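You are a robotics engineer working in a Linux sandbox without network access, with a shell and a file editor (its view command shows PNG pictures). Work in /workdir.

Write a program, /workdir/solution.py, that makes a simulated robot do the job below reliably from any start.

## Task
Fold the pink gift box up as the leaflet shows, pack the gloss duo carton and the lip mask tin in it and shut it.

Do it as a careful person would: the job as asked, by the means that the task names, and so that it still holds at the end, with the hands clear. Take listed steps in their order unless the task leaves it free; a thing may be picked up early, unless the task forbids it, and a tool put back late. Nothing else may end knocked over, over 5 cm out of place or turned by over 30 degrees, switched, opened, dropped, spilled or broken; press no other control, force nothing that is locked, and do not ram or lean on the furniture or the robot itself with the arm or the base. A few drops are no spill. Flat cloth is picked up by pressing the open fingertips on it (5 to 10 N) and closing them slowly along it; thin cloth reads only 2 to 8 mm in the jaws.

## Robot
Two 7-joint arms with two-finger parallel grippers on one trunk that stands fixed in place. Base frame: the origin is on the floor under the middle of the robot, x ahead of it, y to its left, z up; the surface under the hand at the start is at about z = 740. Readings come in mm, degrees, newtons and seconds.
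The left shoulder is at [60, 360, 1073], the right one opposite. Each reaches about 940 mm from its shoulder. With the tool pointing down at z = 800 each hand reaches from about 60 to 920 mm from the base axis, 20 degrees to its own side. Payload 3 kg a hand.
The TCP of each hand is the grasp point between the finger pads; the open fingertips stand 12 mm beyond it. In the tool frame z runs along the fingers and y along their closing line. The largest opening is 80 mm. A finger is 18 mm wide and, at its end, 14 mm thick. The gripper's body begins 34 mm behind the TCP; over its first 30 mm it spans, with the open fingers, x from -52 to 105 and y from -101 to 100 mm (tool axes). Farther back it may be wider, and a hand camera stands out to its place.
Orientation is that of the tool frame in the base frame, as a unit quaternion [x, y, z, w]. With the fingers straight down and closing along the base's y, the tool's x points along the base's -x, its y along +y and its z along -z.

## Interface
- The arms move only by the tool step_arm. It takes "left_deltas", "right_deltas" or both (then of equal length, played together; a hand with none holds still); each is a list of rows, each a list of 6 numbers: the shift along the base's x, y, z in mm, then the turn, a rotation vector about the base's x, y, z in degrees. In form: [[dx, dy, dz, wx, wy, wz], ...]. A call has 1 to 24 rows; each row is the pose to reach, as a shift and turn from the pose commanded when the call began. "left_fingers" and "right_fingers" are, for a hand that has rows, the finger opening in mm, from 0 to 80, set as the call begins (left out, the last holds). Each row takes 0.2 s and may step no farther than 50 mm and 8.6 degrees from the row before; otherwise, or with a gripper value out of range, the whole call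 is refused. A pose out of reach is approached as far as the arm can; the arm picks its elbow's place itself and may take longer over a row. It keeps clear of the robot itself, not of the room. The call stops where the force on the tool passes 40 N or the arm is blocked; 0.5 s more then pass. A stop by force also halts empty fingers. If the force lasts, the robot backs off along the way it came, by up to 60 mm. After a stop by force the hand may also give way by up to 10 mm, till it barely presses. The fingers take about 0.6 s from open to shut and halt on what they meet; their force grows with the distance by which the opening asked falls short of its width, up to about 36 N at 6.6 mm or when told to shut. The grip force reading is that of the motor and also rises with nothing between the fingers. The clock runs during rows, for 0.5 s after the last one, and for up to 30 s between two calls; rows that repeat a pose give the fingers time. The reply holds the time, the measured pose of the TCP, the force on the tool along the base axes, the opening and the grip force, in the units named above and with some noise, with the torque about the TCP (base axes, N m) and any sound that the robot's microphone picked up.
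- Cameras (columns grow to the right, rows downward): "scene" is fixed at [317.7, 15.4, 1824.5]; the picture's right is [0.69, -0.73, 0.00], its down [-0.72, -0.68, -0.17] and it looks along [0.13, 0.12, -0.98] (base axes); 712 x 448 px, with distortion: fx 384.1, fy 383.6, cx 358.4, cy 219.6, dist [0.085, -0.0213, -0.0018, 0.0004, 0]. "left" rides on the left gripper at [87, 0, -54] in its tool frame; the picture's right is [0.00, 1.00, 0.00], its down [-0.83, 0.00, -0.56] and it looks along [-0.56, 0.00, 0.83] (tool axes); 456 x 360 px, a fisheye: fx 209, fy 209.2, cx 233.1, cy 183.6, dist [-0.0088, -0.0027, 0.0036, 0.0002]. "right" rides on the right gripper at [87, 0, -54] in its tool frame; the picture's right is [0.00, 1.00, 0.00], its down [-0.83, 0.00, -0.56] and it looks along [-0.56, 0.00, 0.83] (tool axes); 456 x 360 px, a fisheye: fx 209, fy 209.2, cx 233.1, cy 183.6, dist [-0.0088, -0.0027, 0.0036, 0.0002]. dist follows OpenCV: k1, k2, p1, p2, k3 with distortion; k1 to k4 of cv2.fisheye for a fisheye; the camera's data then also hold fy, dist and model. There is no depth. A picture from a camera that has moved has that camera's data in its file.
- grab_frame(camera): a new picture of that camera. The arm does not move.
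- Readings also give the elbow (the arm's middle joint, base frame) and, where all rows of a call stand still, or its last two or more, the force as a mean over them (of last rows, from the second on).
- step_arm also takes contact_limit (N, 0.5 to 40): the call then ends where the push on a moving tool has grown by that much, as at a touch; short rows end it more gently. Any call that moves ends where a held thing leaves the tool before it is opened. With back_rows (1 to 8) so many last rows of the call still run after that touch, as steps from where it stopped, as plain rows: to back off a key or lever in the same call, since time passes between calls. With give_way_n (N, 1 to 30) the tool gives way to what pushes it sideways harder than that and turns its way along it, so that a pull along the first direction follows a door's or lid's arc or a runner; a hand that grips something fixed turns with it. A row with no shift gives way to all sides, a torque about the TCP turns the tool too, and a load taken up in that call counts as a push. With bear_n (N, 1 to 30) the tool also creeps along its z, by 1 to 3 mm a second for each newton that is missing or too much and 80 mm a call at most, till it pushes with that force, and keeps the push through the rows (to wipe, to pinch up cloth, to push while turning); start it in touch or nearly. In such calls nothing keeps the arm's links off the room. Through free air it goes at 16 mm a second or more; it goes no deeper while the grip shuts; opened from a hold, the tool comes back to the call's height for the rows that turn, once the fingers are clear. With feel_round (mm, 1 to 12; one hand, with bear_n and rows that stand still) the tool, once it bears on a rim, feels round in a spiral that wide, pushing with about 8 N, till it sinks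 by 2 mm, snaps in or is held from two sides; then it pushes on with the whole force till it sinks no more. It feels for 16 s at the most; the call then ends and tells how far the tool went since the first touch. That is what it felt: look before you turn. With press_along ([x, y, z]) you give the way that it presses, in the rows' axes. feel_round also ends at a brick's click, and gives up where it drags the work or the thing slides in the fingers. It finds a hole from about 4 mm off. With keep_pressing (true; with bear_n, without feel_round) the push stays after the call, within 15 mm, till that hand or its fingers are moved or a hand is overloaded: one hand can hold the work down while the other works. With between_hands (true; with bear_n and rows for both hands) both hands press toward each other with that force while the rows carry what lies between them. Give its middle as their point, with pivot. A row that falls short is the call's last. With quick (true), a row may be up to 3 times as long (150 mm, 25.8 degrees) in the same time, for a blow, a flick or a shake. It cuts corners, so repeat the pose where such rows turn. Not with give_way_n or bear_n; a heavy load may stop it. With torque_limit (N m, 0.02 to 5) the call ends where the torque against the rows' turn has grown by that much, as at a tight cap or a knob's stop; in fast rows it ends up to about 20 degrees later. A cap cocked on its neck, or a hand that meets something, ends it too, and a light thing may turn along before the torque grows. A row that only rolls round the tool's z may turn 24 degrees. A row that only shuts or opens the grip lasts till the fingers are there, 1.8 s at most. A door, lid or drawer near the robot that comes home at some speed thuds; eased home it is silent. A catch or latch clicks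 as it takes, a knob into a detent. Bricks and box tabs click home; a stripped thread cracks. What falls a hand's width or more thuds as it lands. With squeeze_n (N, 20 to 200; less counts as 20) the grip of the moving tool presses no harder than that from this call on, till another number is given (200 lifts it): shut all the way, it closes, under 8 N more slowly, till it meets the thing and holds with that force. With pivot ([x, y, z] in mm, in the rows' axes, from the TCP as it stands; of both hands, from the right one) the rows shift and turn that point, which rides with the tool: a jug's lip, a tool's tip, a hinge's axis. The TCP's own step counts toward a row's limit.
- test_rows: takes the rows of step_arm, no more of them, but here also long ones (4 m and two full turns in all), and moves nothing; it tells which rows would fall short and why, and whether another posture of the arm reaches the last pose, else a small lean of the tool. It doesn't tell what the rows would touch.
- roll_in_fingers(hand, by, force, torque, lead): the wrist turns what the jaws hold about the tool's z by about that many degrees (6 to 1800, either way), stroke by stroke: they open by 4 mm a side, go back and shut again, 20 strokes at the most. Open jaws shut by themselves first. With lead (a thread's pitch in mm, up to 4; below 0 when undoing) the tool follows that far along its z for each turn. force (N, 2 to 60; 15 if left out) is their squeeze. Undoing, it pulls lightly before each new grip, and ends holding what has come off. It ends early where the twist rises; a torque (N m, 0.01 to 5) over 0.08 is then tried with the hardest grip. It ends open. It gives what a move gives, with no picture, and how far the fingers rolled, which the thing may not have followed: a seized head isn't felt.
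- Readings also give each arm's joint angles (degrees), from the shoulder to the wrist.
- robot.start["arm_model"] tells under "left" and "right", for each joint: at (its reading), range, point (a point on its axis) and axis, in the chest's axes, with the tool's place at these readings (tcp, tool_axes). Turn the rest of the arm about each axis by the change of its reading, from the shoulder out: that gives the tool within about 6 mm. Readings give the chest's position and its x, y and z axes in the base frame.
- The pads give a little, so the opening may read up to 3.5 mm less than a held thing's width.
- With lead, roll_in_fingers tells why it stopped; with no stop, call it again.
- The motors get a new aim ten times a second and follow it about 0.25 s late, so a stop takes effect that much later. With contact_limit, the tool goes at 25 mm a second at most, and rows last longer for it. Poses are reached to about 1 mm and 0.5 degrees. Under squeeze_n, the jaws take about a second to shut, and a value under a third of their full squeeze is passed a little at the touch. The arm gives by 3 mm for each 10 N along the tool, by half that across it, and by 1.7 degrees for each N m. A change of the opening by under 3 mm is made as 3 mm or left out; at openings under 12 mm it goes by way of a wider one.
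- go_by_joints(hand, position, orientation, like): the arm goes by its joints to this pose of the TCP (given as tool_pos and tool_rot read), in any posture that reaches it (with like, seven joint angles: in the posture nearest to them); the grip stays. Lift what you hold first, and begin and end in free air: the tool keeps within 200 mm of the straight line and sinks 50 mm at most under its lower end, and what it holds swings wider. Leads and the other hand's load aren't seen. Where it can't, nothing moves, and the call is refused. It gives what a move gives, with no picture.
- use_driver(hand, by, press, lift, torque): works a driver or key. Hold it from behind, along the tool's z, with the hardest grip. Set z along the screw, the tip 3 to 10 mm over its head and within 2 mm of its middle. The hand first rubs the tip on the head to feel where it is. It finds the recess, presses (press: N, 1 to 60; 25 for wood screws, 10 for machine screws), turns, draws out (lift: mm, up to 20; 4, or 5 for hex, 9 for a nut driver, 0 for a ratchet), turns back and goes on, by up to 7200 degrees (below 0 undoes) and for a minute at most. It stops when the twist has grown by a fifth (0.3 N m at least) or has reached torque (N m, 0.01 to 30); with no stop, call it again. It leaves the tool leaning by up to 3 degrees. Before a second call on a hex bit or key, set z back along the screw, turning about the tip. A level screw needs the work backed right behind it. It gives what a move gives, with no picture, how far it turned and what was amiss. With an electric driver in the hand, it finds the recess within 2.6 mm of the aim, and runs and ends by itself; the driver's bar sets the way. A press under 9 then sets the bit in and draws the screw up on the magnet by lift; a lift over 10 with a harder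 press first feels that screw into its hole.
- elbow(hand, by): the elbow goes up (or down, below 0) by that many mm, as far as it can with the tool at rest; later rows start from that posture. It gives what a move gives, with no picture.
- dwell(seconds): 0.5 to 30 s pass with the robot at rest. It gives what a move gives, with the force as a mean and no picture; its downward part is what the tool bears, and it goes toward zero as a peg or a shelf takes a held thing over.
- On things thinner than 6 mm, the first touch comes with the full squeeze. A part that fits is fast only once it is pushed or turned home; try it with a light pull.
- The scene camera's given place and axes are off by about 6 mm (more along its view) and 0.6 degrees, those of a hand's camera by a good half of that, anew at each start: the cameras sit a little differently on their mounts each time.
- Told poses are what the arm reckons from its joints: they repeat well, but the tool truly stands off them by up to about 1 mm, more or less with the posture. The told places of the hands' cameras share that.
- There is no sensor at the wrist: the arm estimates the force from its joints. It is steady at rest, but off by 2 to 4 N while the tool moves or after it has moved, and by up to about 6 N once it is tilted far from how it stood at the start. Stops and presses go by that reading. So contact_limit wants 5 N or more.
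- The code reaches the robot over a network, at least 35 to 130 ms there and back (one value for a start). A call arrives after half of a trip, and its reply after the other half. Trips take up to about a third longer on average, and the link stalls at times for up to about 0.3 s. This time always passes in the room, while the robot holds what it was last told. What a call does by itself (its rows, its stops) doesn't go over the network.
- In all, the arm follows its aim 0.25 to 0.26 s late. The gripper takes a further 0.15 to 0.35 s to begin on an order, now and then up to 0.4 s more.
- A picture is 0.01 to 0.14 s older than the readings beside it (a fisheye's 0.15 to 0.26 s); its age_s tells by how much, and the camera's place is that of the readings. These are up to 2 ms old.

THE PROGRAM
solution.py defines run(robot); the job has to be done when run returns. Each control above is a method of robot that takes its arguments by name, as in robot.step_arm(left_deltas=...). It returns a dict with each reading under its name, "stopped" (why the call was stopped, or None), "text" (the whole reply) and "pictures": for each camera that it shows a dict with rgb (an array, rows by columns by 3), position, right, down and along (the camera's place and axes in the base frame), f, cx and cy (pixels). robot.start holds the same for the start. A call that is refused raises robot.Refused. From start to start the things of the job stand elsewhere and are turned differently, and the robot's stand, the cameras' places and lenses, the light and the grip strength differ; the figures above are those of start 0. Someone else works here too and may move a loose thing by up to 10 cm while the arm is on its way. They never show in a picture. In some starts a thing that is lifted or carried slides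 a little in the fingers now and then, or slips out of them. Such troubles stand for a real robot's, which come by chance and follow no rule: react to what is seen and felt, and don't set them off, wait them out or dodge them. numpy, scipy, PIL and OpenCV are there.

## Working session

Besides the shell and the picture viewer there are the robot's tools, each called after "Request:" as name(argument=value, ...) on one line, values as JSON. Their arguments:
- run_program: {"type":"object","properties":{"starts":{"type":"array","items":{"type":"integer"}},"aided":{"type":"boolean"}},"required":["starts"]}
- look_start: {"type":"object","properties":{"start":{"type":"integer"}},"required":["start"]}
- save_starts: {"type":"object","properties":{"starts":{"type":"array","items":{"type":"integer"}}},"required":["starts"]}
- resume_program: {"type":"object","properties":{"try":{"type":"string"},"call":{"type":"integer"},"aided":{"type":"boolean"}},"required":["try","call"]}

Start 0 reads:
clock: 0.0
left_tool_pos: [584.2, 381.0, 1069.1]
left_tool_rot: [0.0, 1.0, 0.0, 0.0]
left_force: [0.0, 0.0, 0.0]
left_moment: [0.0, 0.0, 0.0]
left_gripper_width: 80.1
left_grasp_force: 0.2
left_joint angles: [-2.1, -3.7, -0.1, 123.2, 0.0, 60.5, -2.2]
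left_elbow: [121.9, 363.0, 1394.2]
right_tool_pos: [668.8, -205.3, 1031.3]
right_tool_rot: [-0.001, 1.0, 0.0, 0.001]
right_force: [0.0, 0.0, 0.0]
right_moment: [0.0, 0.0, 0.0]
right_gripper_width: 80.1
right_grasp_force: 0.1
right_joint angles: [10.1, 15.7, 4.6, 103.7, -1.5, 60.6, 15.1]
right_elbow: [221.0, -325.2, 1355.0]
chest position: [0.1, 0.1, 1073.1]
chest axes: [[1.0, 0.0004, 0.0], [-0.0004, 1.0, 0.0], [0.0, 0.0, 1.0]]
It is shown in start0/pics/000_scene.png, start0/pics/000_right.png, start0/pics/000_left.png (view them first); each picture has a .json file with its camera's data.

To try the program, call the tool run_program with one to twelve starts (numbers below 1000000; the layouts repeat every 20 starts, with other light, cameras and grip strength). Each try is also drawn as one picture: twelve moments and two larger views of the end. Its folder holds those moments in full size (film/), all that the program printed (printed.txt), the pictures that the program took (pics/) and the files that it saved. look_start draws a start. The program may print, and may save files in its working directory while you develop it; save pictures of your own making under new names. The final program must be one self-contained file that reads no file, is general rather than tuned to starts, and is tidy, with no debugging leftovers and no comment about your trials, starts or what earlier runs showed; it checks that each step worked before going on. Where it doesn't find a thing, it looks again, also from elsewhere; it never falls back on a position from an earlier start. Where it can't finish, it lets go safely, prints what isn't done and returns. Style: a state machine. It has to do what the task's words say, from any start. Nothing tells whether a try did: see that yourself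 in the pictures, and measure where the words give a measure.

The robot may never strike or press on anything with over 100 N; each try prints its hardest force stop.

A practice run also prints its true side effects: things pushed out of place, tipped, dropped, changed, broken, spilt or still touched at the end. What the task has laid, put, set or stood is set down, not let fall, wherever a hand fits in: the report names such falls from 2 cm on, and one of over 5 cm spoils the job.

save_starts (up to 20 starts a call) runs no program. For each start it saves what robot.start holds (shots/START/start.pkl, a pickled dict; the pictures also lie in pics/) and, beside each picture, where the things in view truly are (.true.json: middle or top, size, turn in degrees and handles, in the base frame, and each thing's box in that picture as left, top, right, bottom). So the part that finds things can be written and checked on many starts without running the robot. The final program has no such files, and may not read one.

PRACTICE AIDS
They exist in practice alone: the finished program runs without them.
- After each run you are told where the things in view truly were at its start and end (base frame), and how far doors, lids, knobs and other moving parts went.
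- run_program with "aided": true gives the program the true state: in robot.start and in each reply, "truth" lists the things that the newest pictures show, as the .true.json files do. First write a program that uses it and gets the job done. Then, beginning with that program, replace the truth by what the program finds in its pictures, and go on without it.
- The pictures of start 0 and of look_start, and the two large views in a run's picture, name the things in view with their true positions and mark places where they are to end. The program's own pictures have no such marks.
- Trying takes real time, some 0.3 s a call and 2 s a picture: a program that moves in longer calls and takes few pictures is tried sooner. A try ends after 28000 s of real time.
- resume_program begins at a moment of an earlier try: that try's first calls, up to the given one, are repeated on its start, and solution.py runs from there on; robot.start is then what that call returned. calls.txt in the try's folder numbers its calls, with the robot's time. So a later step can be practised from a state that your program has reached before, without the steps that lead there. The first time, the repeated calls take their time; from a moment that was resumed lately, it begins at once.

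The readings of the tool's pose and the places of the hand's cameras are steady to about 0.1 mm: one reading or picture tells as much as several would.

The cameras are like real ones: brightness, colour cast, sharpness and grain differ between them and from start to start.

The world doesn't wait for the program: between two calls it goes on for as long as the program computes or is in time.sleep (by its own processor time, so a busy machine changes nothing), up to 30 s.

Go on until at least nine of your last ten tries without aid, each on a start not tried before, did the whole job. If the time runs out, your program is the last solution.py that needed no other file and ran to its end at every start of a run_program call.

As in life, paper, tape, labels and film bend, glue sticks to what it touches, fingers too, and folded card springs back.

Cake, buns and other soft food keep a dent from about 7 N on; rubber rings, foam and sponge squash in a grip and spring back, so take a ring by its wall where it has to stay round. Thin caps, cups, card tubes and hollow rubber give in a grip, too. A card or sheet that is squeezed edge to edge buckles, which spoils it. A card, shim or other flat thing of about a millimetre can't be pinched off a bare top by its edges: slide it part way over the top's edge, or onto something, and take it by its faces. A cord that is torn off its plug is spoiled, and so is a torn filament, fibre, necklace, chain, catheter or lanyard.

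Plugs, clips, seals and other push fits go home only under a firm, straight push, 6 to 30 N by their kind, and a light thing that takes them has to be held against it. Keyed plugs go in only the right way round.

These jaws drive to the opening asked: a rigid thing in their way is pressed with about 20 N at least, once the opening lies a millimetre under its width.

```bash
cd /workdir; ls -laR . | head -50; cat start0/pics/*.json; nproc; free -g; python3 -c "import sys, numpy, scipy, cv2; print(sys.version, numpy.__version__, scipy.__version__, cv2.__version__)"
```

```text
.:
total 16
drwxr-xr-x  4 agent agent 4096 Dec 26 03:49 .
drwxr-xr-x 22 root  root  4096 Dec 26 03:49 ..
drwxr-xr-x  2 agent agent 4096 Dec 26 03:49 pics
drwxr-xr-x  3 agent agent 4096 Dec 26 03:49 start0

./pics:
total 8
drwxr-xr-x 2 agent agent 4096 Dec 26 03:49 .
drwxr-xr-x 4 agent agent 4096 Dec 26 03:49 ..

./start0:
total 12
drwxr-xr-x 3 agent agent 4096 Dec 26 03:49 .
drwxr-xr-x 4 agent agent 4096 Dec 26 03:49 ..
drwxr-xr-x 2 agent agent 4096 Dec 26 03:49 pics

./start0/pics:
total 952
drwxr-xr-x 2 agent agent   4096 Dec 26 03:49 .
drwxr-xr-x 3 agent agent   4096 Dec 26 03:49 ..
-rw-r--r-- 1 agent agent    269 Jan  1  1970 000_left.json
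-rw-r--r-- 1 agent agent 265617 Jan  1  1970 000_left.png
-rw-r--r-- 1 agent agent    273 Jan  1  1970 000_right.json
-rw-r--r-- 1 agent agent 205793 Jan  1  1970 000_right.png
-rw-r--r-- 1 agent agent    271 Jan  1  1970 000_scene.json
-rw-r--r-- 1 agent agent 475199 Jan  1  1970 000_scene.png
{"position": [497.2, 380.6, 1121.9], "right": [0.0004, 1.0, -0.0023], "down": [0.8277, 0.0009, 0.5612], "along": [0.5612, -0.0021, -0.8277], "f": 209.0, "cx": 233.1, "cy": 183.6, "fy": 209.2, "dist": [-0.0088, -0.0027, 0.0036, 0.0002], "model": "fisheye", "age_s": 0.2}{"position": [581.8, -204.9, 1085.6], "right": [-0.0012, 1.0, -0.0034], "down": [0.8268, 0.0029, 0.5624], "along": [0.5624, -0.0021, -0.8268], "f": 209.0, "cx": 233.1, "cy": 183.6, "fy": 209.2, "dist": [-0.0088, -0.0027, 0.0036, 0.0002], "model": "fisheye", "age_s": 0.164}{"position": [317.7, 15.4, 1824.5], "right": [0.6865, -0.7272, 0.0], "down": [-0.7161, -0.6761, -0.1733], "along": [0.126, 0.119, -0.9849], "f": 384.1, "cx": 358.4, "cy": 219.6, "fy": 383.6, "dist": [0.085, -0.0213, -0.0018, 0.0004, 0], "model": "radial", "age_s": 0.095}2
               total        used        free      shared  buff/cache   available
Mem:               3           0           3           0           0           3
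Swap:              0           0           0
3.13.15 (main, Aug  5 2026, 12:25:43) [GCC 15.3.0] 2.3.5 1.16.1 4.12.0
```

View /workdir/start0/pics/000_scene.png

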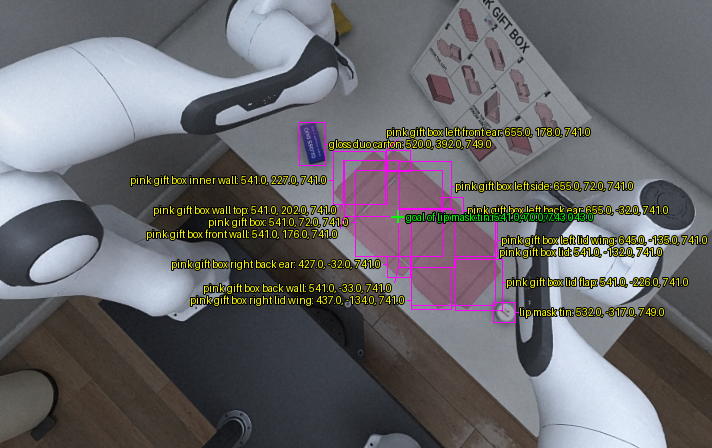

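View /workdir/start0/pics/000_right.png

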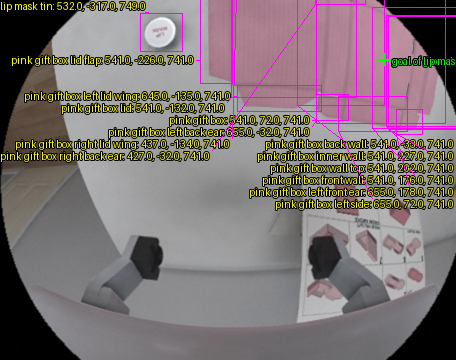

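View /workdir/start0/pics/000_left.png

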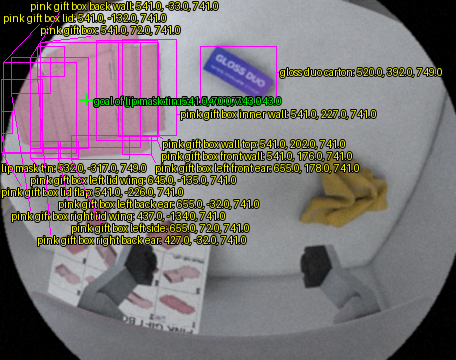

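Request:
save_starts(starts=[0,1,2,3,4,5,6,7,8,9,10,11,12,13,14,15,16,17,18,19])

```text
shots/0: start.pkl, pics/000_scene.true.json, pics/000_right.true.json, pics/000_left.true.json
shots/1: start.pkl, pics/000_scene.true.json, pics/000_right.true.json, pics/000_left.true.json
shots/2: start.pkl, pics/000_scene.true.json, pics/000_right.true.json, pics/000_left.true.json
shots/3: start.pkl, pics/000_scene.true.json, pics/000_right.true.json, pics/000_left.true.json
shots/4: start.pkl, pics/000_scene.true.json, pics/000_right.true.json, pics/000_left.true.json
shots/5: start.pkl, pics/000_scene.true.json, pics/000_right.true.json, pics/000_left.true.json
shots/6: start.pkl, pics/000_scene.true.json, pics/000_right.true.json, pics/000_left.true.json
shots/7: start.pkl, pics/000_scene.true.json, pics/000_right.true.json, pics/000_left.true.json
shots/8: start.pkl, pics/000_scene.true.json, pics/000_right.true.json, pics/000_left.true.json
shots/9: start.pkl, pics/000_scene.true.json, pics/000_right.true.json, pics/000_left.true.json
shots/10: start.pkl, pics/000_scene.true.json, pics/000_right.true.json, pics/000_left.true.json
shots/11: start.pkl, pics/000_scene.true.json, pics/000_right.true.json, pics/000_left.true.json
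shots/12: start.pkl, pics/000_scene.true.json, pics/000_right.true.json, pics/000_left.true.json
shots/13: start.pkl, pics/000_scene.true.json, pics/000_right.true.json, pics/000_left.true.json
shots/14: start.pkl, pics/000_scene.true.json, pics/000_right.true.json, pics/000_left.true.json
shots/15: start.pkl, pics/000_scene.true.json, pics/000_right.true.json, pics/000_left.true.json
shots/16: start.pkl, pics/000_scene.true.json, pics/000_right.true.json, pics/000_left.true.json
shots/17: start.pkl, pics/000_scene.true.json, pics/000_right.true.json, pics/000_left.true.json
shots/18: start.pkl, pics/000_scene.true.json, pics/000_right.true.json, pics/000_left.true.json
shots/19: start.pkl, pics/000_scene.true.json, pics/000_right.true.json, pics/000_left.true.json
```

```bash
cd /workdir; ls -R shots/0; cat shots/0/pics/000_scene.true.json; python3 -c "
import pickle
s=pickle.load(open('shots/0/start.pkl','rb'))
for k,v in s.items():
    if k=='pictures':
        for c,p in v.items(): print(c,{a:(b if a!='rgb' else b.shape) for a,b in p.items()})
    else: print(k, v)
"
```

```text
shots/0:
pics
start.pkl

shots/0/pics:
000_left.json
000_left.png
000_left.true.json
000_right.json
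000_right.png
000_right.true.json
000_scene.json
000_scene.png
000_scene.true.json
{"time_s": 0.0, "things": [{"name": "pink gift box", "centre": [541.0, 72.0, 741.0], "size": [183.0, 163.0, 3.0], "yaw": 180.0, "tilt": 0, "foot_top_z": [740.0, 743.0], "box": [355, 170, 442, 256]}, {"name": "gloss duo carton", "centre": [520.0, 392.0, 749.0], "size": [115.0, 48.0, 19.0], "yaw": 59.0, "tilt": 0, "foot_top_z": [740.0, 759.0], "box": [299, 122, 325, 165]}, {"name": "pink gift box inside", "top": [541.0, 70.0, 743.0], "size": [156.0, 126.0], "yaw": 180.0}, {"name": "lip mask tin", "centre": [532.0, -317.0, 749.0], "size": [52.0, 52.0, 19.0], "yaw": -88.0, "tilt": 0, "foot_top_z": [740.0, 759.0], "box": [493, 302, 515, 322]}, {"name": "pink gift box left lid wing", "centre": [645.0, -135.0, 741.0], "handles": [[657.0, -145.0, 741.0]], "moves": "turns", "axis": [0.0, -1.0, 0.0], "pivot": [628.0, -132.0, 741.0], "now": 0.0, "shut_open": [90.0, 0.0], "box": [454, 220, 497, 256]}, {"name": "pink gift box lid flap", "centre": [541.0, -226.0, 741.0], "handles": [[541.0, -237.0, 741.0]], "moves": "turns", "axis": [-1.0, 0.0, 0.0], "pivot": [541.0, -208.0, 741.0], "now": 0.0, "shut_open": [90.0, 0.0], "box": [455, 259, 502, 310]}, {"name": "pink gift box lid", "centre": [541.0, -132.0, 741.0], "moves": "turns", "axis": [-1.0, 0.0, 0.0], "pivot": [541.0, -55.0, 741.0], "now": 0.0, "shut_open": [90.0, 0.0], "box": [411, 220, 495, 305]}, {"name": "pink gift box left back ear", "centre": [655.0, -32.0, 741.0], "handles": [[646.0, -51.0, 741.0]], "moves": "turns", "axis": [-1.0, 0.0, 0.0], "pivot": [656.0, -7.0, 741.0], "now": 0.0, "shut_open": [90.0, 0.0], "box": [441, 197, 463, 220]}, {"name": "pink gift box back wall", "centre": [541.0, -33.0, 741.0], "moves": "turns", "axis": [-1.0, 0.0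, 0.0], "pivot": [541.0, -10.0, 741.0], "now": -0.0, "shut_open": [90.0, 0.0], "box": [398, 209, 454, 267]}, {"name": "pink gift box inner wall", "centre": [541.0, 227.0, 741.0], "handles": [[541.0, 241.0, 741.0]], "moves": "turns", "axis": [1.0, 0.0, 0.0], "pivot": [541.0, 205.0, 741.0], "now": 0.0, "shut_open": [90.0, 0.0], "box": [333, 151, 385, 204]}, {"name": "pink gift box wall top", "centre": [541.0, 202.0, 741.0], "moves": "turns", "axis": [1.0, 0.0, 0.0], "pivot": [541.0, 198.0, 741.0], "now": -0.0, "shut_open": [90.0, 0.0], "box": [343, 160, 387, 204]}, {"name": "pink gift box right lid wing", "centre": [437.0, -134.0, 741.0], "handles": [[425.0, -144.0, 741.0]], "moves": "turns", "axis": [0.0, 1.0, 0.0], "pivot": [454.0, -132.0, 741.0], "now": 0.0, "shut_open": [90.0, 0.0], "box": [411, 267, 451, 309]}, {"name": "pink gift box front wall", "centre": [541.0, 176.0, 741.0], "moves": "turns", "axis": [1.0, 0.0, 0.0], "pivot": [541.0, 153.0, 741.0], "now": -0.0, "shut_open": [90.0, 0.0], "box": [344, 160, 399, 216]}, {"name": "pink gift box left front ear", "centre": [655.0, 178.0, 741.0], "handles": [[646.0, 201.0, 741.0]], "moves": "turns", "axis": [1.0, 0.0, 0.0], "pivot": [656.0, 150.0, 741.0], "now": -0.0, "shut_open": [90.0, 0.0], "box": [386, 150, 410, 171]}, {"name": "pink gift box left side", "centre": [655.0, 72.0, 741.0], "moves": "turns", "axis": [0.0, -1.0, 0.0], "pivot": [632.0, 72.0, 741.0], "now": 0.0, "shut_open": [90.0, 0.0], "box": [399, 161, 451, 208]}, {"name": "pink gift box right back ear", "centre": [427.0, -32.0, 741.0], "handles": [[431.0, -51.0, 741.0]], "moves": "turns", "axis": [-1.0, 0.0, 0.0], "pivot": [426.0, -6.0, 741.0], "now": 0.0, "shut_open": [90.0, 0.0], "box": [387, 256, 410, 277]}]}stopped None
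text clock: 0.0
left_tool_pos: [584.2, 381.0, 1069.1]
left_tool_rot: [0.0, 1.0, 0.0, 0.0]
left_force: [0.0, 0.0, 0.0]
left_moment: [0.0, 0.0, 0.0]
left_gripper_width: 80.1
left_grasp_force: 0.2
left_joint angles: [-2.1, -3.7, -0.1, 123.2, 0.0, 60.5, -2.2]
left_elbow: [121.9, 363.0, 1394.2]
right_tool_pos: [668.8, -205.3, 1031.3]
right_tool_rot: [-0.001, 1.0, 0.0, 0.001]
right_force: [0.0, 0.0, 0.0]
right_moment: [0.0, 0.0, 0.0]
right_gripper_width: 80.1
right_grasp_force: 0.1
right_joint angles: [10.1, 15.7, 4.6, 103.7, -1.5, 60.6, 15.1]
right_elbow: [221.0, -325.2, 1355.0]
chest position: [0.1, 0.1, 1073.1]
chest axes: [[1.0, 0.0004, 0.0], [-0.0004, 1.0, 0.0], [0.0, 0.0, 1.0]]
clock 0.0
left_tool_pos [584.2, 381.0, 1069.1]
left_tool_rot [0.0, 1.0, 0.0, 0.0]
left_force [0.0, 0.0, 0.0]
left_moment [0.0, 0.0, 0.0]
left_gripper_width 80.1
left_grasp_force 0.2
left_joint angles [-2.1, -3.7, -0.1, 123.2, 0.0, 60.5, -2.2]
left_elbow [121.9, 363.0, 1394.2]
right_tool_pos [668.8, -205.3, 1031.3]
right_tool_rot [-0.001, 1.0, 0.0, 0.001]
right_force [0.0, 0.0, 0.0]
right_moment [0.0, 0.0, 0.0]
right_gripper_width 80.1
right_grasp_force 0.1
right_joint angles [10.1, 15.7, 4.6, 103.7, -1.5, 60.6, 15.1]
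right_elbow [221.0, -325.2, 1355.0]
chest position [0.1, 0.1, 1073.1]
chest axes [[1.0, 0.0004, 0.0], [-0.0004, 1.0, 0.0], [0.0, 0.0, 1.0]]
scene {'position': array([ 317.7,   15.4, 1824.5]), 'right': array([ 0.6865, -0.7272,  0.    ]), 'down': array([-0.7161, -0.6761, -0.1733]), 'along': array([ 0.126 ,  0.119 , -0.9849]), 'f': 384.1, 'cx': 358.4, 'cy': 219.6, 'fy': 383.6, 'dist': array([ 0.085 , -0.0213, -0.0018,  0.0004,  0.    ]), 'model': 'radial', 'age_s': 0.095, 'rgb': (448, 712, 3)}
right {'position': array([ 581.8, -204.9, 1085.6]), 'right': array([-0.0012,  1.    , -0.0034]), 'down': array([0.8268, 0.0029, 0.5624]), 'along': array([ 0.5624, -0.0021, -0.8268]), 'f': 209.0, 'cx': 233.1, 'cy': 183.6, 'fy': 209.2, 'dist': array([-0.0088, -0.0027,  0.0036,  0.0002]), 'model': 'fisheye', 'age_s': 0.164, 'rgb': (360, 456, 3)}
left {'position': array([ 497.2,  380.6, 1121.9]), 'right': array([ 4.0e-04,  1.0e+00, -2.3e-03]), 'down': array([0.8277, 0.0009, 0.5612]), 'along': array([ 0.5612, -0.0021, -0.8277]), 'f': 209.0, 'cx': 233.1, 'cy': 183.6, 'fy': 209.2, 'dist': array([-0.0088, -0.0027,  0.0036,  0.0002]), 'model': 'fisheye', 'age_s': 0.2, 'rgb': (360, 456, 3)}
arm_model {'left': {'at': [-2.13, -3.67, -0.11, 123.2, -0.01, 60.5, -2.25], 'range': [[-164.0, 164.0], [-99.0, 99.0], [-164.0, 164.0], [6.0, 174.0], [-164.0, 164.0], [-33.0, 179.0], [-209.0, 119.0]], 'point': [[60.0, 360.0, 0.0], [60.0, 360.0, 0.0], [39.8, 359.2, 315.4], [122.0, 362.5, 320.6], [496.5, 377.1, 203.2], [496.5, 377.1, 203.2], [584.4, 380.6, 96.2]], 'axis': [[0.0, 0.0, -1.0], [-0.0372, 0.9993, 0.0], [0.064, 0.0024, -0.9979], [-0.0392, 0.9992, -0.0001], [-0.8695, -0.034, 0.4927], [-0.0391, 0.9992, 0.0], [0.0003, 0.0, 1.0]], 'slides': [False, False, False, False, False, False, False], 'tcp': [584.4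, 380.6, -3.8], 'tool_axes': [[-1.0, 0.0001, 0.0003], [0.0001, 1.0, 0.0], [-0.0003, 0.0, -1.0]]}, 'right': {'at': [10.09, 15.74, 4.55, 103.7, -1.48, 60.57, 15.1], 'range': [[-164.0, 164.0], [-99.0, 99.0], [-164.0, 164.0], [6.0, 174.0], [-164.0, 164.0], [-33.0, 179.0], [-209.0, 119.0]], 'point': [[60.0, -360.0, 0.0], [60.0, -360.0, 0.0], [144.4, -345.0, 304.2], [221.2, -324.7, 281.9], [583.7, -228.5, 165.3], [583.7, -228.5, 165.3], [668.7, -205.5, 58.4]], 'axis': [[0.0, 0.0, 1.0], [-0.1752, 0.9845, 0.0], [0.267, 0.0475, 0.9625], [-0.2498, 0.968, 0.0215], [0.841, 0.228, -0.4906], [-0.2621, 0.965, -0.0009], [0.0011, -0.0006, -1.0]], 'slides': [False, False, False, False, False, False, False], 'tcp': [668.8, -205.6, -41.6], 'tool_axes': [[-1.0, -0.0016, -0.0011], [-0.0016, 1.0, -0.0006], [0.0011, -0.0006, -1.0]]}}
```

```bash
cd /workdir; mkdir -p tmp; python3 -c "
import pickle, numpy as np, cv2
ims=[]
for i in range(20):
    s=pickle.load(open(f'shots/{i}/start.pkl','rb'))
    im=s['pictures']['scene']['rgb'][:,:,::-1].copy()
    cv2.putText(im,str(i),(10,30),0,1,(0,255,255),2)
    ims.append(im)
for k in range(0,20,6):
    g=ims[k:k+6]
    while len(g)<6: g.append(np.zeros_like(ims[0]))
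    cv2.imwrite(f'tmp/sc{k}.png',np.vstack([np.hstack(g[j:j+2]) for j in (0,2,4)]))
"
```

```text
(no output)
```

View /workdir/tmp/sc0.png

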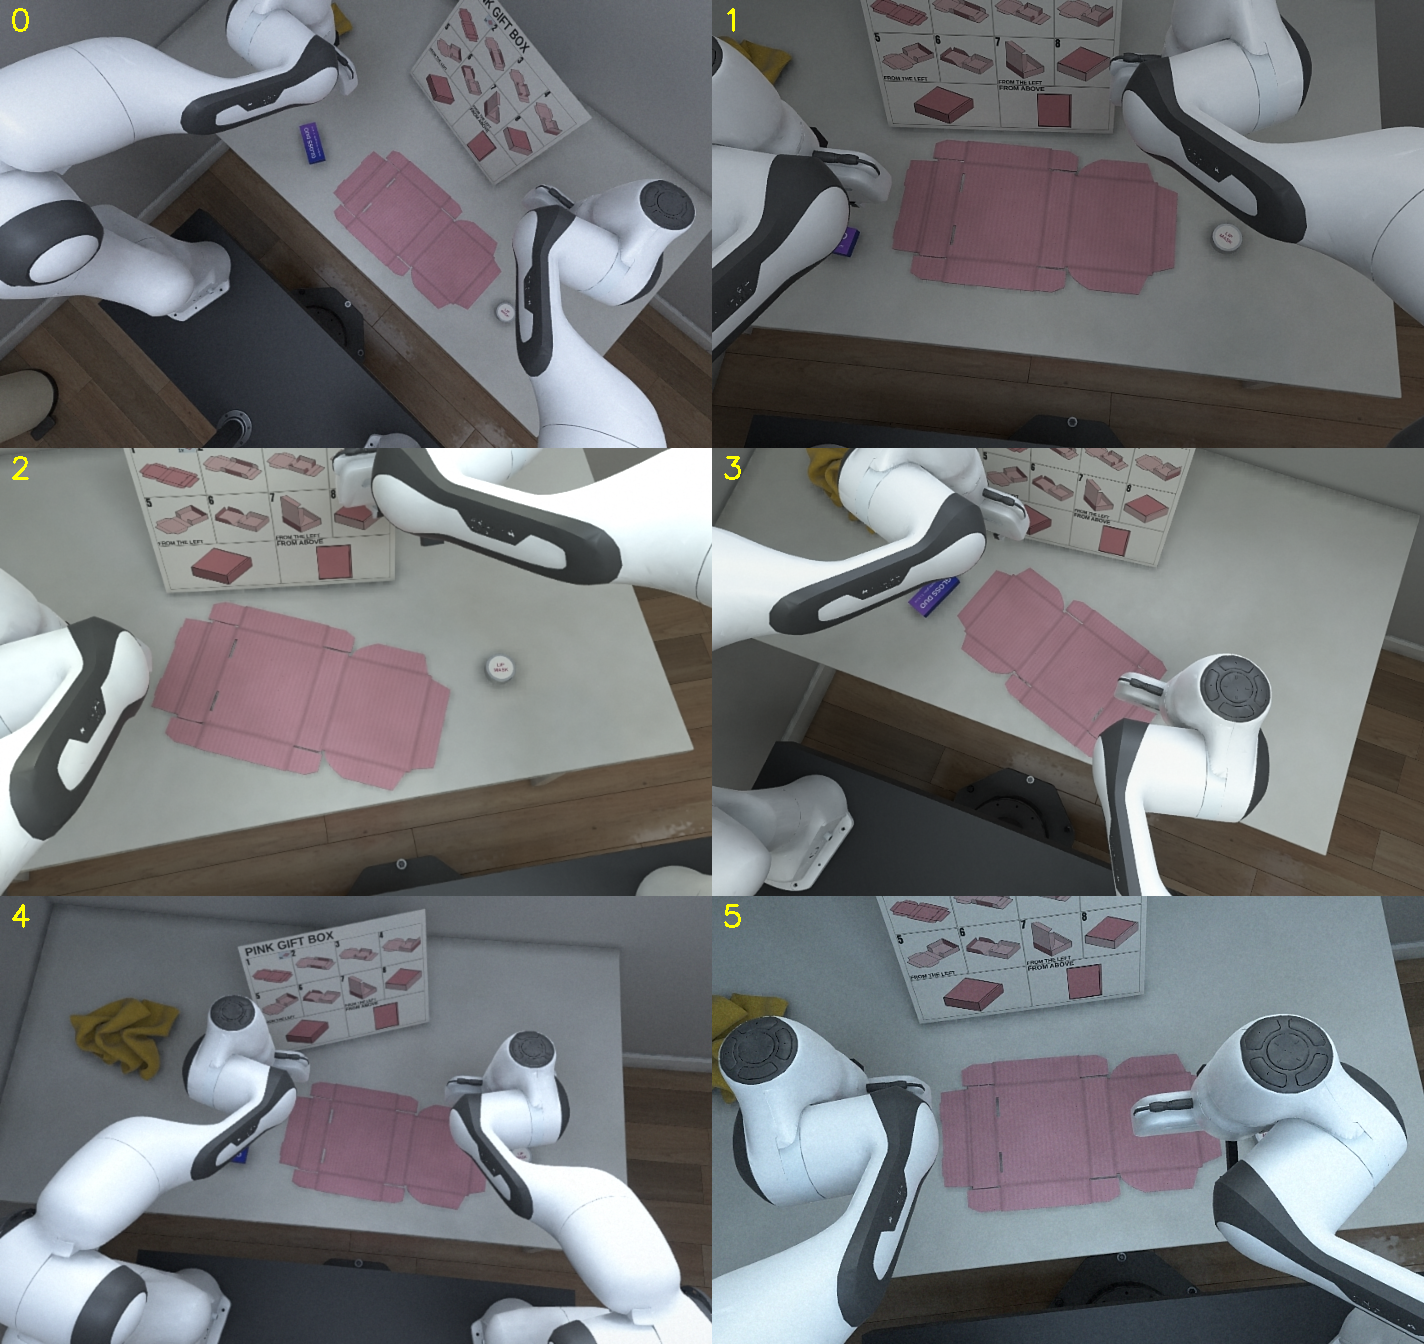

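View /workdir/tmp/sc6.png

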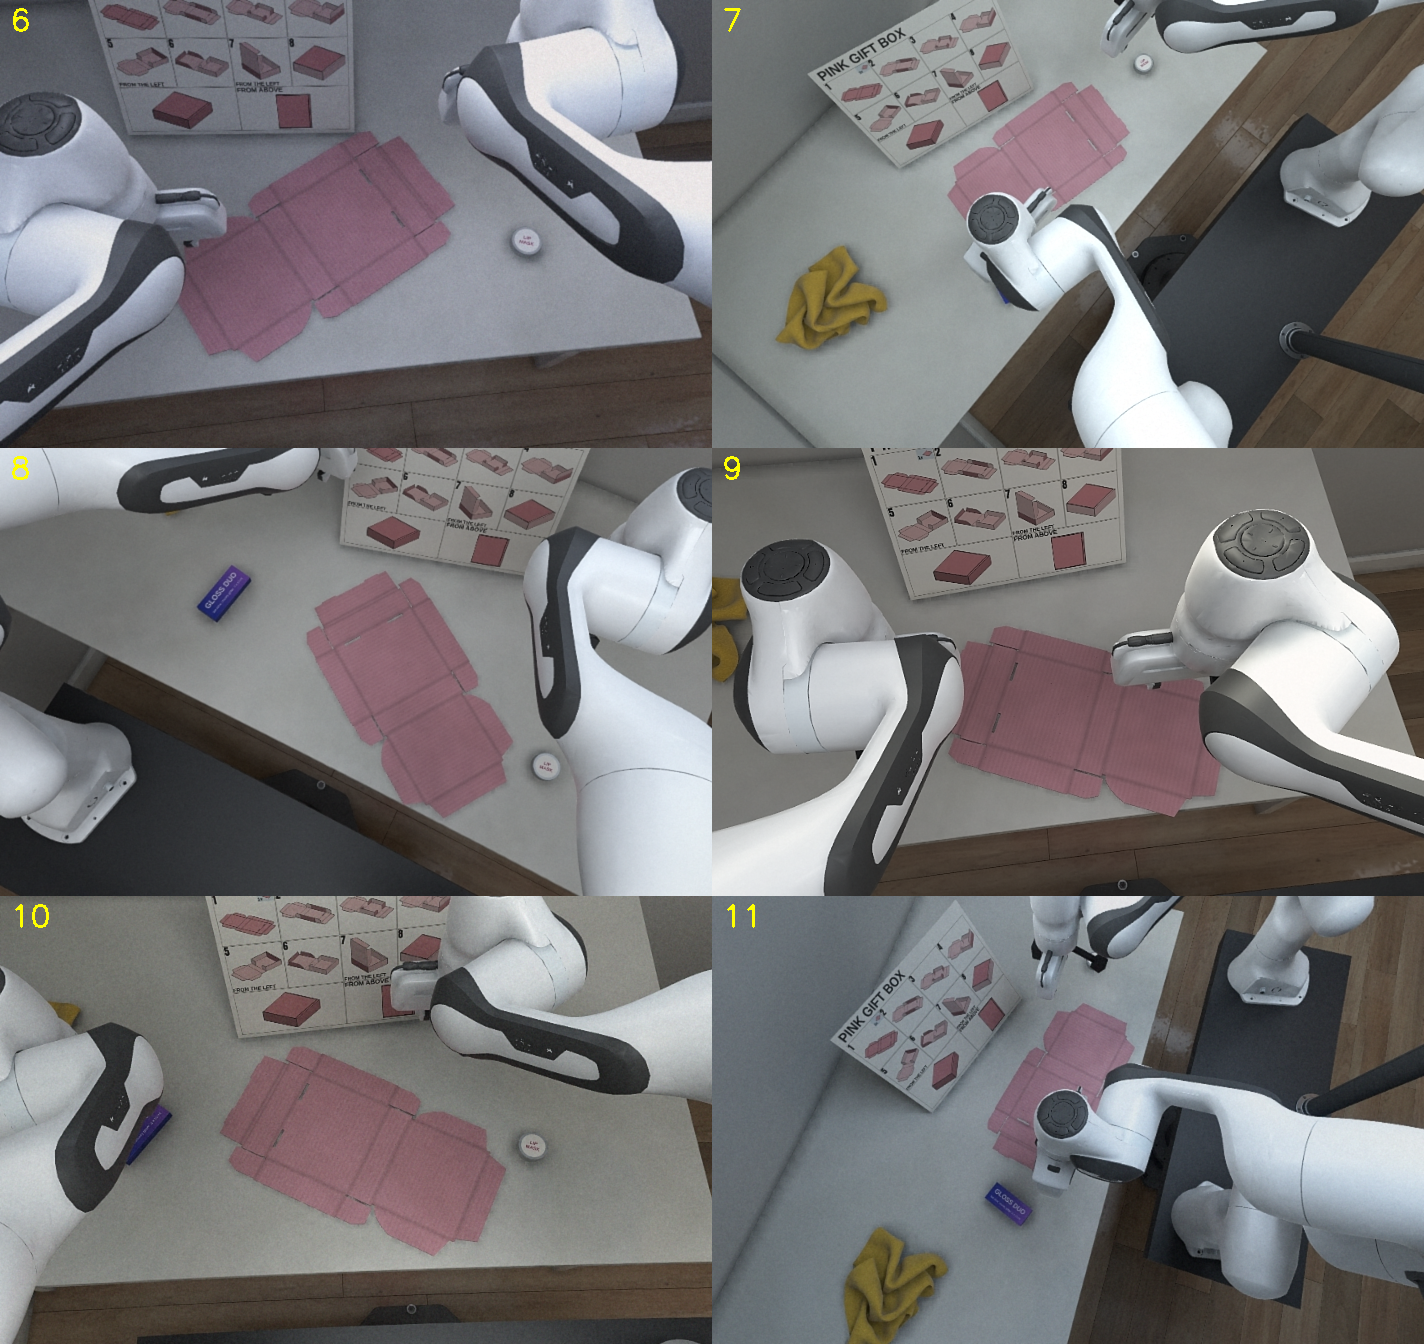

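```bash
cd /workdir; python3 -c "
import json,glob
for i in range(20):
    th={}
    for f in glob.glob(f'shots/{i}/pics/*.true.json'):
        for t in json.load(open(f))['things']: th[t['name']]=t
    s=''
    for n in ['pink gift box','gloss duo carton','lip mask tin','pink gift box inside']:
        t=th.get(n)
        if t: s+=f\" | {t.get('centre',t.get('top'))} {t['size']} {t['yaw']}\"
        else: s+=' | none'
    print(i,s, [n for n in th if not n.startswith('pink gift') and n not in ('gloss duo carton','lip mask tin')])
"
```

```text
0  | [541.0, 72.0, 741.0] [183.0, 163.0, 3.0] 180.0 | [520.0, 392.0, 749.0] [115.0, 48.0, 19.0] 59.0 | [532.0, -317.0, 749.0] [52.0, 52.0, 19.0] -88.0 | [541.0, 70.0, 743.0] [156.0, 126.0] 180.0 []
1  | [539.0, 162.0, 741.0] [183.0, 163.0, 3.0] -180.0 | [461.0, 460.0, 749.0] [115.0, 48.0, 19.0] -98.0 | [531.0, -241.0, 749.0] [52.0, 52.0, 19.0] -123.0 | [539.0, 161.0, 743.0] [156.0, 126.0] -180.0 []
2  | [534.0, 218.0, 741.0] [183.0, 163.0, 3.0] 156.0 | [549.0, 522.0, 749.0] [115.0, 48.0, 19.0] -50.0 | [487.0, -191.0, 749.0] [52.0, 52.0, 19.0] -99.0 | [533.0, 216.0, 743.0] [156.0, 126.0] 156.0 ['gift box leaflet']
3  | [526.0, -78.0, 741.0] [183.0, 163.0, 3.0] -18.0 | [588.0, 311.0, 749.0] [115.0, 48.0, 19.0] 159.0 | [579.0, -392.0, 749.0] [52.0, 52.0, 19.0] -109.0 | [527.0, -77.0, 743.0] [156.0, 126.0] -18.0 ['gift box leaflet']
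4  | [461.0, 20.0, 741.0] [183.0, 163.0, 3.0] 175.0 | [407.0, 338.0, 749.0] [115.0, 48.0, 19.0] 87.0 | [455.0, -369.0, 749.0] [52.0, 52.0, 19.0] -78.0 | [461.0, 18.0, 743.0] [156.0, 126.0] 175.0 []
5  | [474.0, 166.0, 741.0] [183.0, 163.0, 3.0] 179.0 | [440.0, 441.0, 749.0] [115.0, 48.0, 19.0] -19.0 | [425.0, -233.0, 749.0] [52.0, 52.0, 19.0] -98.0 | [473.0, 164.0, 743.0] [156.0, 126.0] 179.0 []
6  | [612.0, -71.0, 741.0] [183.0, 163.0, 3.0] 28.0 | [612.0, 358.0, 749.0] [115.0, 48.0, 19.0] 161.0 | [535.0, -373.0, 749.0] [52.0, 52.0, 19.0] -109.0 | [611.0, -69.0, 743.0] [156.0, 126.0] 28.0 []
7  | [613.0, -3.0, 741.0] [183.0, 163.0, 3.0] -13.0 | [491.0, 360.0, 749.0] [115.0, 48.0, 19.0] -19.0 | [583.0, -324.0, 749.0] [52.0, 52.0, 19.0] -105.0 | [613.0, -1.0, 743.0] [156.0, 126.0] -13.0 []
8  | [497.0, -68.0, 741.0] [183.0, 163.0, 3.0] 146.0 | [466.0, 305.0, 749.0] [115.0, 48.0, 19.0] -9.0 | [434.0, -423.0, 749.0] [52.0, 52.0, 19.0] -82.0 | [496.0, -70.0, 743.0] [156.0, 126.0] 146.0 ['gift box leaflet']
9  | [502.0, 143.0, 741.0] [183.0, 163.0, 3.0] 157.0 | [547.0, 485.0, 749.0] [115.0, 48.0, 19.0] -95.0 | [482.0, -210.0, 749.0] [52.0, 52.0, 19.0] -79.0 | [501.0, 142.0, 743.0] [156.0, 126.0] 157.0 []
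10  | [497.0, 185.0, 741.0] [183.0, 163.0, 3.0] 153.0 | [506.0, 521.0, 749.0] [115.0, 48.0, 19.0] -37.0 | [451.0, -177.0, 749.0] [52.0, 52.0, 19.0] -109.0 | [496.0, 183.0, 743.0] [156.0, 126.0] 153.0 ['gift box leaflet']
11  | [500.0, 187.0, 741.0] [183.0, 163.0, 3.0] 169.0 | [528.0, 467.0, 749.0] [115.0, 48.0, 19.0] 160.0 | [512.0, -273.0, 749.0] [52.0, 52.0, 19.0] -89.0 | [499.0, 186.0, 743.0] [156.0, 126.0] 169.0 []
12  | [505.0, 116.0, 741.0] [183.0, 163.0, 3.0] -163.0 | [535.0, 415.0, 749.0] [115.0, 48.0, 19.0] -82.0 | [521.0, -297.0, 749.0] [52.0, 52.0, 19.0] -97.0 | [505.0, 114.0, 743.0] [156.0, 126.0] -163.0 ['gift box leaflet']
13  | [504.0, 50.0, 741.0] [183.0, 163.0, 3.0] -179.0 | [447.0, 317.0, 749.0] [115.0, 48.0, 19.0] -33.0 | [417.0, -308.0, 749.0] [52.0, 52.0, 19.0] -103.0 | [505.0, 48.0, 743.0] [156.0, 126.0] -179.0 ['gift box leaflet']
14  | [618.0, 93.0, 741.0] [183.0, 163.0, 3.0] -150.0 | [650.0, 458.0, 749.0] [115.0, 48.0, 19.0] -35.0 | [584.0, -234.0, 749.0] [52.0, 52.0, 19.0] -124.0 | [619.0, 91.0, 743.0] [156.0, 126.0] -150.0 []
15  | [426.0, 130.0, 741.0] [183.0, 163.0, 3.0] -170.0 | [495.0, 460.0, 749.0] [115.0, 48.0, 19.0] 48.0 | [441.0, -269.0, 749.0] [52.0, 52.0, 19.0] -71.0 | [426.0, 129.0, 743.0] [156.0, 126.0] -170.0 ['gift box leaflet']
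16  | [577.0, 88.0, 741.0] [183.0, 163.0, 3.0] -170.0 | [533.0, 395.0, 749.0] [115.0, 48.0, 19.0] -150.0 | [514.0, -310.0, 749.0] [52.0, 52.0, 19.0] -65.0 | [577.0, 86.0, 743.0] [156.0, 126.0] -170.0 []
17  | [470.0, 123.0, 741.0] [183.0, 163.0, 3.0] 160.0 | [439.0, 413.0, 749.0] [115.0, 48.0, 19.0] -153.0 | [412.0, -236.0, 749.0] [52.0, 52.0, 19.0] -93.0 | [469.0, 122.0, 743.0] [156.0, 126.0] 160.0 []
18  | [507.0, 179.0, 741.0] [183.0, 163.0, 3.0] -174.0 | [354.0, 443.0, 749.0] [115.0, 48.0, 19.0] 29.0 | [431.0, -209.0, 749.0] [52.0, 52.0, 19.0] -72.0 | [507.0, 177.0, 743.0] [156.0, 126.0] -174.0 []
19  | [612.0, 60.0, 741.0] [183.0, 163.0, 3.0] 154.0 | [640.0, 357.0, 749.0] [115.0, 48.0, 19.0] 89.0 | [625.0, -298.0, 749.0] [52.0, 52.0, 19.0] -112.0 | [611.0, 59.0, 743.0] [156.0, 126.0] 154.0 []
```

```bash
cd /workdir; python3 -c "
import json,glob
for i in [1,2,3]:
    th={}
    for f in glob.glob(f'shots/{i}/pics/*.true.json'):
        for t in json.load(open(f))['things']: th[t['name']]=t
    print(i)
    for n,t in th.items():
        if i==1 or 'leaflet' in n: print({k:v for k,v in t.items() if k!='box'})
for i in range(20):
    for f in glob.glob(f'shots/{i}/pics/*.true.json'):
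        for t in json.load(open(f))['things']:
            if 'leaflet' in t['name']: print(i,t)
"; python3 -c "
import cv2
im=cv2.imread('shots/10/pics/000_scene.png')
a=cv2.imread('shots/4/pics/000_scene.png')[0:170,220:450]
cv2.imwrite('tmp/a.png',cv2.resize(a,None,fx=5,fy=5,interpolation=cv2.INTER_CUBIC))
a=cv2.imread('shots/1/pics/000_scene.png')[120:310,160:490]
cv2.imwrite('tmp/b.png',cv2.resize(a,None,fx=4,fy=4,interpolation=cv2.INTER_CUBIC))
"
```

```text
1
{'name': 'pink gift box', 'centre': [539.0, 162.0, 741.0], 'size': [183.0, 163.0, 3.0], 'yaw': -180.0, 'tilt': 0, 'foot_top_z': [740.0, 743.0]}
{'name': 'gloss duo carton', 'centre': [461.0, 460.0, 749.0], 'size': [115.0, 48.0, 19.0], 'yaw': -98.0, 'tilt': 0, 'foot_top_z': [740.0, 759.0]}
{'name': 'pink gift box inside', 'top': [539.0, 161.0, 743.0], 'size': [156.0, 126.0], 'yaw': -180.0}
{'name': 'lip mask tin', 'centre': [531.0, -241.0, 749.0], 'size': [52.0, 52.0, 19.0], 'yaw': -123.0, 'tilt': 0, 'foot_top_z': [740.0, 759.0]}
{'name': 'pink gift box lid flap', 'centre': [541.0, -135.0, 741.0], 'handles': [[541.0, -146.0, 741.0]], 'moves': 'turns', 'axis': [-1.0, -0.01, 0.0], 'pivot': [541.0, -117.0, 741.0], 'now': 0.0, 'shut_open': [90.0, 0.0]}
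{'name': 'pink gift box left lid wing', 'centre': [645.0, -43.0, 741.0], 'handles': [[657.0, -53.0, 741.0]], 'moves': 'turns', 'axis': [0.01, -1.0, 0.0], 'pivot': [628.0, -41.0, 741.0], 'now': 0.0, 'shut_open': [90.0, 0.0]}
{'name': 'pink gift box lid', 'centre': [541.0, -41.0, 741.0], 'moves': 'turns', 'axis': [-1.0, -0.01, 0.0], 'pivot': [540.0, 36.0, 741.0], 'now': 0.0, 'shut_open': [90.0, 0.0]}
{'name': 'pink gift box right front ear', 'centre': [425.0, 268.0, 741.0], 'handles': [[429.0, 291.0, 741.0]], 'moves': 'turns', 'axis': [1.0, 0.01, 0.0], 'pivot': [424.0, 240.0, 741.0], 'now': -0.0, 'shut_open': [90.0, 0.0]}
{'name': 'pink gift box left back ear', 'centre': [654.0, 59.0, 741.0], 'handles': [[645.0, 40.0, 741.0]], 'moves': 'turns', 'axis': [-1.0, -0.01, 0.0], 'pivot': [655.0, 85.0, 741.0], 'now': 0.0, 'shut_open': [90.0, 0.0]}
{'name': 'pink gift box inner wall', 'centre': [539.0, 318.0, 741.0], 'handles': [[538.0, 332.0, 741.0]], 'moves': 'turns', 'axis': [1.0, 0.01, 0.0], 'pivot': [539.0, 296.0, 741.0], 'now': 0.0, 'shut_open': [90.0, 0.0]}
{'name': 'pink gift box back wall', 'centre': [540.0, 58.0, 741.0], 'moves': 'turns', 'axis': [-1.0, -0.01, 0.0], 'pivot': [540.0, 81.0, 741.0], 'now': -0.0, 'shut_open': [90.0, 0.0]}
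{'name': 'pink gift box wall top', 'centre': [539.0, 293.0, 741.0], 'moves': 'turns', 'axis': [1.0, 0.01, 0.0], 'pivot': [539.0, 289.0, 741.0], 'now': -0.0, 'shut_open': [90.0, 0.0]}
{'name': 'pink gift box right lid wing', 'centre': [436.0, -44.0, 741.0], 'handles': [[425.0, -55.0, 741.0]], 'moves': 'turns', 'axis': [-0.01, 1.0, 0.0], 'pivot': [454.0, -41.0, 741.0], 'now': 0.0, 'shut_open': [90.0, 0.0]}
{'name': 'pink gift box front wall', 'centre': [539.0, 267.0, 741.0], 'moves': 'turns', 'axis': [1.0, 0.01, 0.0], 'pivot': [539.0, 244.0, 741.0], 'now': -0.0, 'shut_open': [90.0, 0.0]}
{'name': 'pink gift box right side', 'centre': [425.0, 162.0, 741.0], 'moves': 'turns', 'axis': [-0.01, 1.0, 0.0], 'pivot': [448.0, 162.0, 741.0], 'now': 0.0, 'shut_open': [90.0, 0.0]}
{'name': 'pink gift box right back ear', 'centre': [426.0, 58.0, 741.0], 'handles': [[430.0, 39.0, 741.0]], 'moves': 'turns', 'axis': [-1.0, -0.01, 0.0], 'pivot': [425.0, 84.0, 741.0], 'now': 0.0, 'shut_open': [90.0, 0.0]}
2
{'name': 'gift box leaflet', 'centre': [812.0, 153.0, 873.0], 'size': [420.0, 193.0, 265.0], 'yaw': -96.0, 'tilt': 0, 'foot_top_z': [740.0, 1005.0]}
3
{'name': 'gift box leaflet', 'centre': [894.0, 74.0, 873.0], 'size': [420.0, 193.0, 265.0], 'yaw': -83.0, 'tilt': 0, 'foot_top_z': [740.0, 1005.0]}
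2 {'name': 'gift box leaflet', 'centre': [812.0, 153.0, 873.0], 'size': [420.0, 193.0, 265.0], 'yaw': -96.0, 'tilt': 0, 'foot_top_z': [740.0, 1005.0], 'box': [119, -13, 395, 146]}
2 {'name': 'gift box leaflet', 'centre': [812.0, 153.0, 873.0], 'size': [420.0, 193.0, 265.0], 'yaw': -96.0, 'tilt': 0, 'foot_top_z': [740.0, 1005.0], 'box': [219, 131, 439, 329]}
2 {'name': 'gift box leaflet', 'centre': [812.0, 153.0, 873.0], 'size': [420.0, 193.0, 265.0], 'yaw': -96.0, 'tilt': 0, 'foot_top_z': [740.0, 1005.0], 'box': [32, 208, 215, 327]}
3 {'name': 'gift box leaflet', 'centre': [894.0, 74.0, 873.0], 'size': [420.0, 193.0, 265.0], 'yaw': -83.0, 'tilt': 0, 'foot_top_z': [740.0, 1005.0], 'box': [266, -13, 488, 119]}
3 {'name': 'gift box leaflet', 'centre': [894.0, 74.0, 873.0], 'size': [420.0, 193.0, 265.0], 'yaw': -83.0, 'tilt': 0, 'foot_top_z': [740.0, 1005.0], 'box': [263, 220, 422, 328]}
3 {'name': 'gift box leaflet', 'centre': [894.0, 74.0, 873.0], 'size': [420.0, 193.0, 265.0], 'yaw': -83.0, 'tilt': 0, 'foot_top_z': [740.0, 1005.0], 'box': [77, 166, 315, 334]}
8 {'name': 'gift box leaflet', 'centre': [826.0, -31.0, 873.0], 'size': [420.0, 193.0, 265.0], 'yaw': -74.0, 'tilt': 0, 'foot_top_z': [740.0, 1005.0], 'box': [340, -14, 596, 129]}
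8 {'name': 'gift box leaflet', 'centre': [826.0, -31.0, 873.0], 'size': [420.0, 193.0, 265.0], 'yaw': -74.0, 'tilt': 0, 'foot_top_z': [740.0, 1005.0], 'box': [252, 136, 456, 326]}
8 {'name': 'gift box leaflet', 'centre': [826.0, -31.0, 873.0], 'size': [420.0, 193.0, 265.0], 'yaw': -74.0, 'tilt': 0, 'foot_top_z': [740.0, 1005.0], 'box': [31, 125, 234, 341]}
10 {'name': 'gift box leaflet', 'centre': [804.0, 152.0, 873.0], 'size': [420.0, 193.0, 265.0], 'yaw': -85.0, 'tilt': 0, 'foot_top_z': [740.0, 1005.0], 'box': [202, -12, 455, 142]}
10 {'name': 'gift box leaflet', 'centre': [804.0, 152.0, 873.0], 'size': [420.0, 193.0, 265.0], 'yaw': -85.0, 'tilt': 0, 'foot_top_z': [740.0, 1005.0], 'box': [206, 176, 445, 335]}
10 {'name': 'gift box leaflet', 'centre': [804.0, 152.0, 873.0], 'size': [420.0, 193.0, 265.0], 'yaw': -85.0, 'tilt': 0, 'foot_top_z': [740.0, 1005.0], 'box': [28, 209, 195, 332]}
12 {'name': 'gift box leaflet', 'centre': [819.0, 32.0, 873.0], 'size': [420.0, 193.0, 265.0], 'yaw': -90.0, 'tilt': 0, 'foot_top_z': [740.0, 1005.0], 'box': [208, -12, 454, 149]}
12 {'name': 'gift box leaflet', 'centre': [819.0, 32.0, 873.0], 'size': [420.0, 193.0, 265.0], 'yaw': -90.0, 'tilt': 0, 'foot_top_z': [740.0, 1005.0], 'box': [210, 138, 458, 343]}
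12 {'name': 'gift box leaflet', 'centre': [819.0, 32.0, 873.0], 'size': [420.0, 193.0, 265.0], 'yaw': -90.0, 'tilt': 0, 'foot_top_z': [740.0, 1005.0], 'box': [28, 200, 212, 341]}
13 {'name': 'gift box leaflet', 'centre': [782.0, 11.0, 873.0], 'size': [420.0, 193.0, 265.0], 'yaw': -102.0, 'tilt': 0, 'foot_top_z': [740.0, 1005.0], 'box': [354, -7, 540, 193]}
13 {'name': 'gift box leaflet', 'centre': [782.0, 11.0, 873.0], 'size': [420.0, 193.0, 265.0], 'yaw': -102.0, 'tilt': 0, 'foot_top_z': [740.0, 1005.0], 'box': [241, 104, 446, 321]}
13 {'name': 'gift box leaflet', 'centre': [782.0, 11.0, 873.0], 'size': [420.0, 193.0, 265.0], 'yaw': -102.0, 'tilt': 0, 'foot_top_z': [740.0, 1005.0], 'box': [28, 185, 228, 334]}
15 {'name': 'gift box leaflet', 'centre': [746.0, 128.0, 873.0], 'size': [420.0, 193.0, 265.0], 'yaw': -81.0, 'tilt': 0, 'foot_top_z': [740.0, 1005.0], 'box': [280, 29, 476, 154]}
15 {'name': 'gift box leaflet', 'centre': [746.0, 128.0, 873.0], 'size': [420.0, 193.0, 265.0], 'yaw': -81.0, 'tilt': 0, 'foot_top_z': [740.0, 1005.0], 'box': [234, 141, 468, 357]}
15 {'name': 'gift box leaflet', 'centre': [746.0, 128.0, 873.0], 'size': [420.0, 193.0, 265.0], 'yaw': -81.0, 'tilt': 0, 'foot_top_z': [740.0, 1005.0], 'box': [21, 150, 226, 337]}
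```

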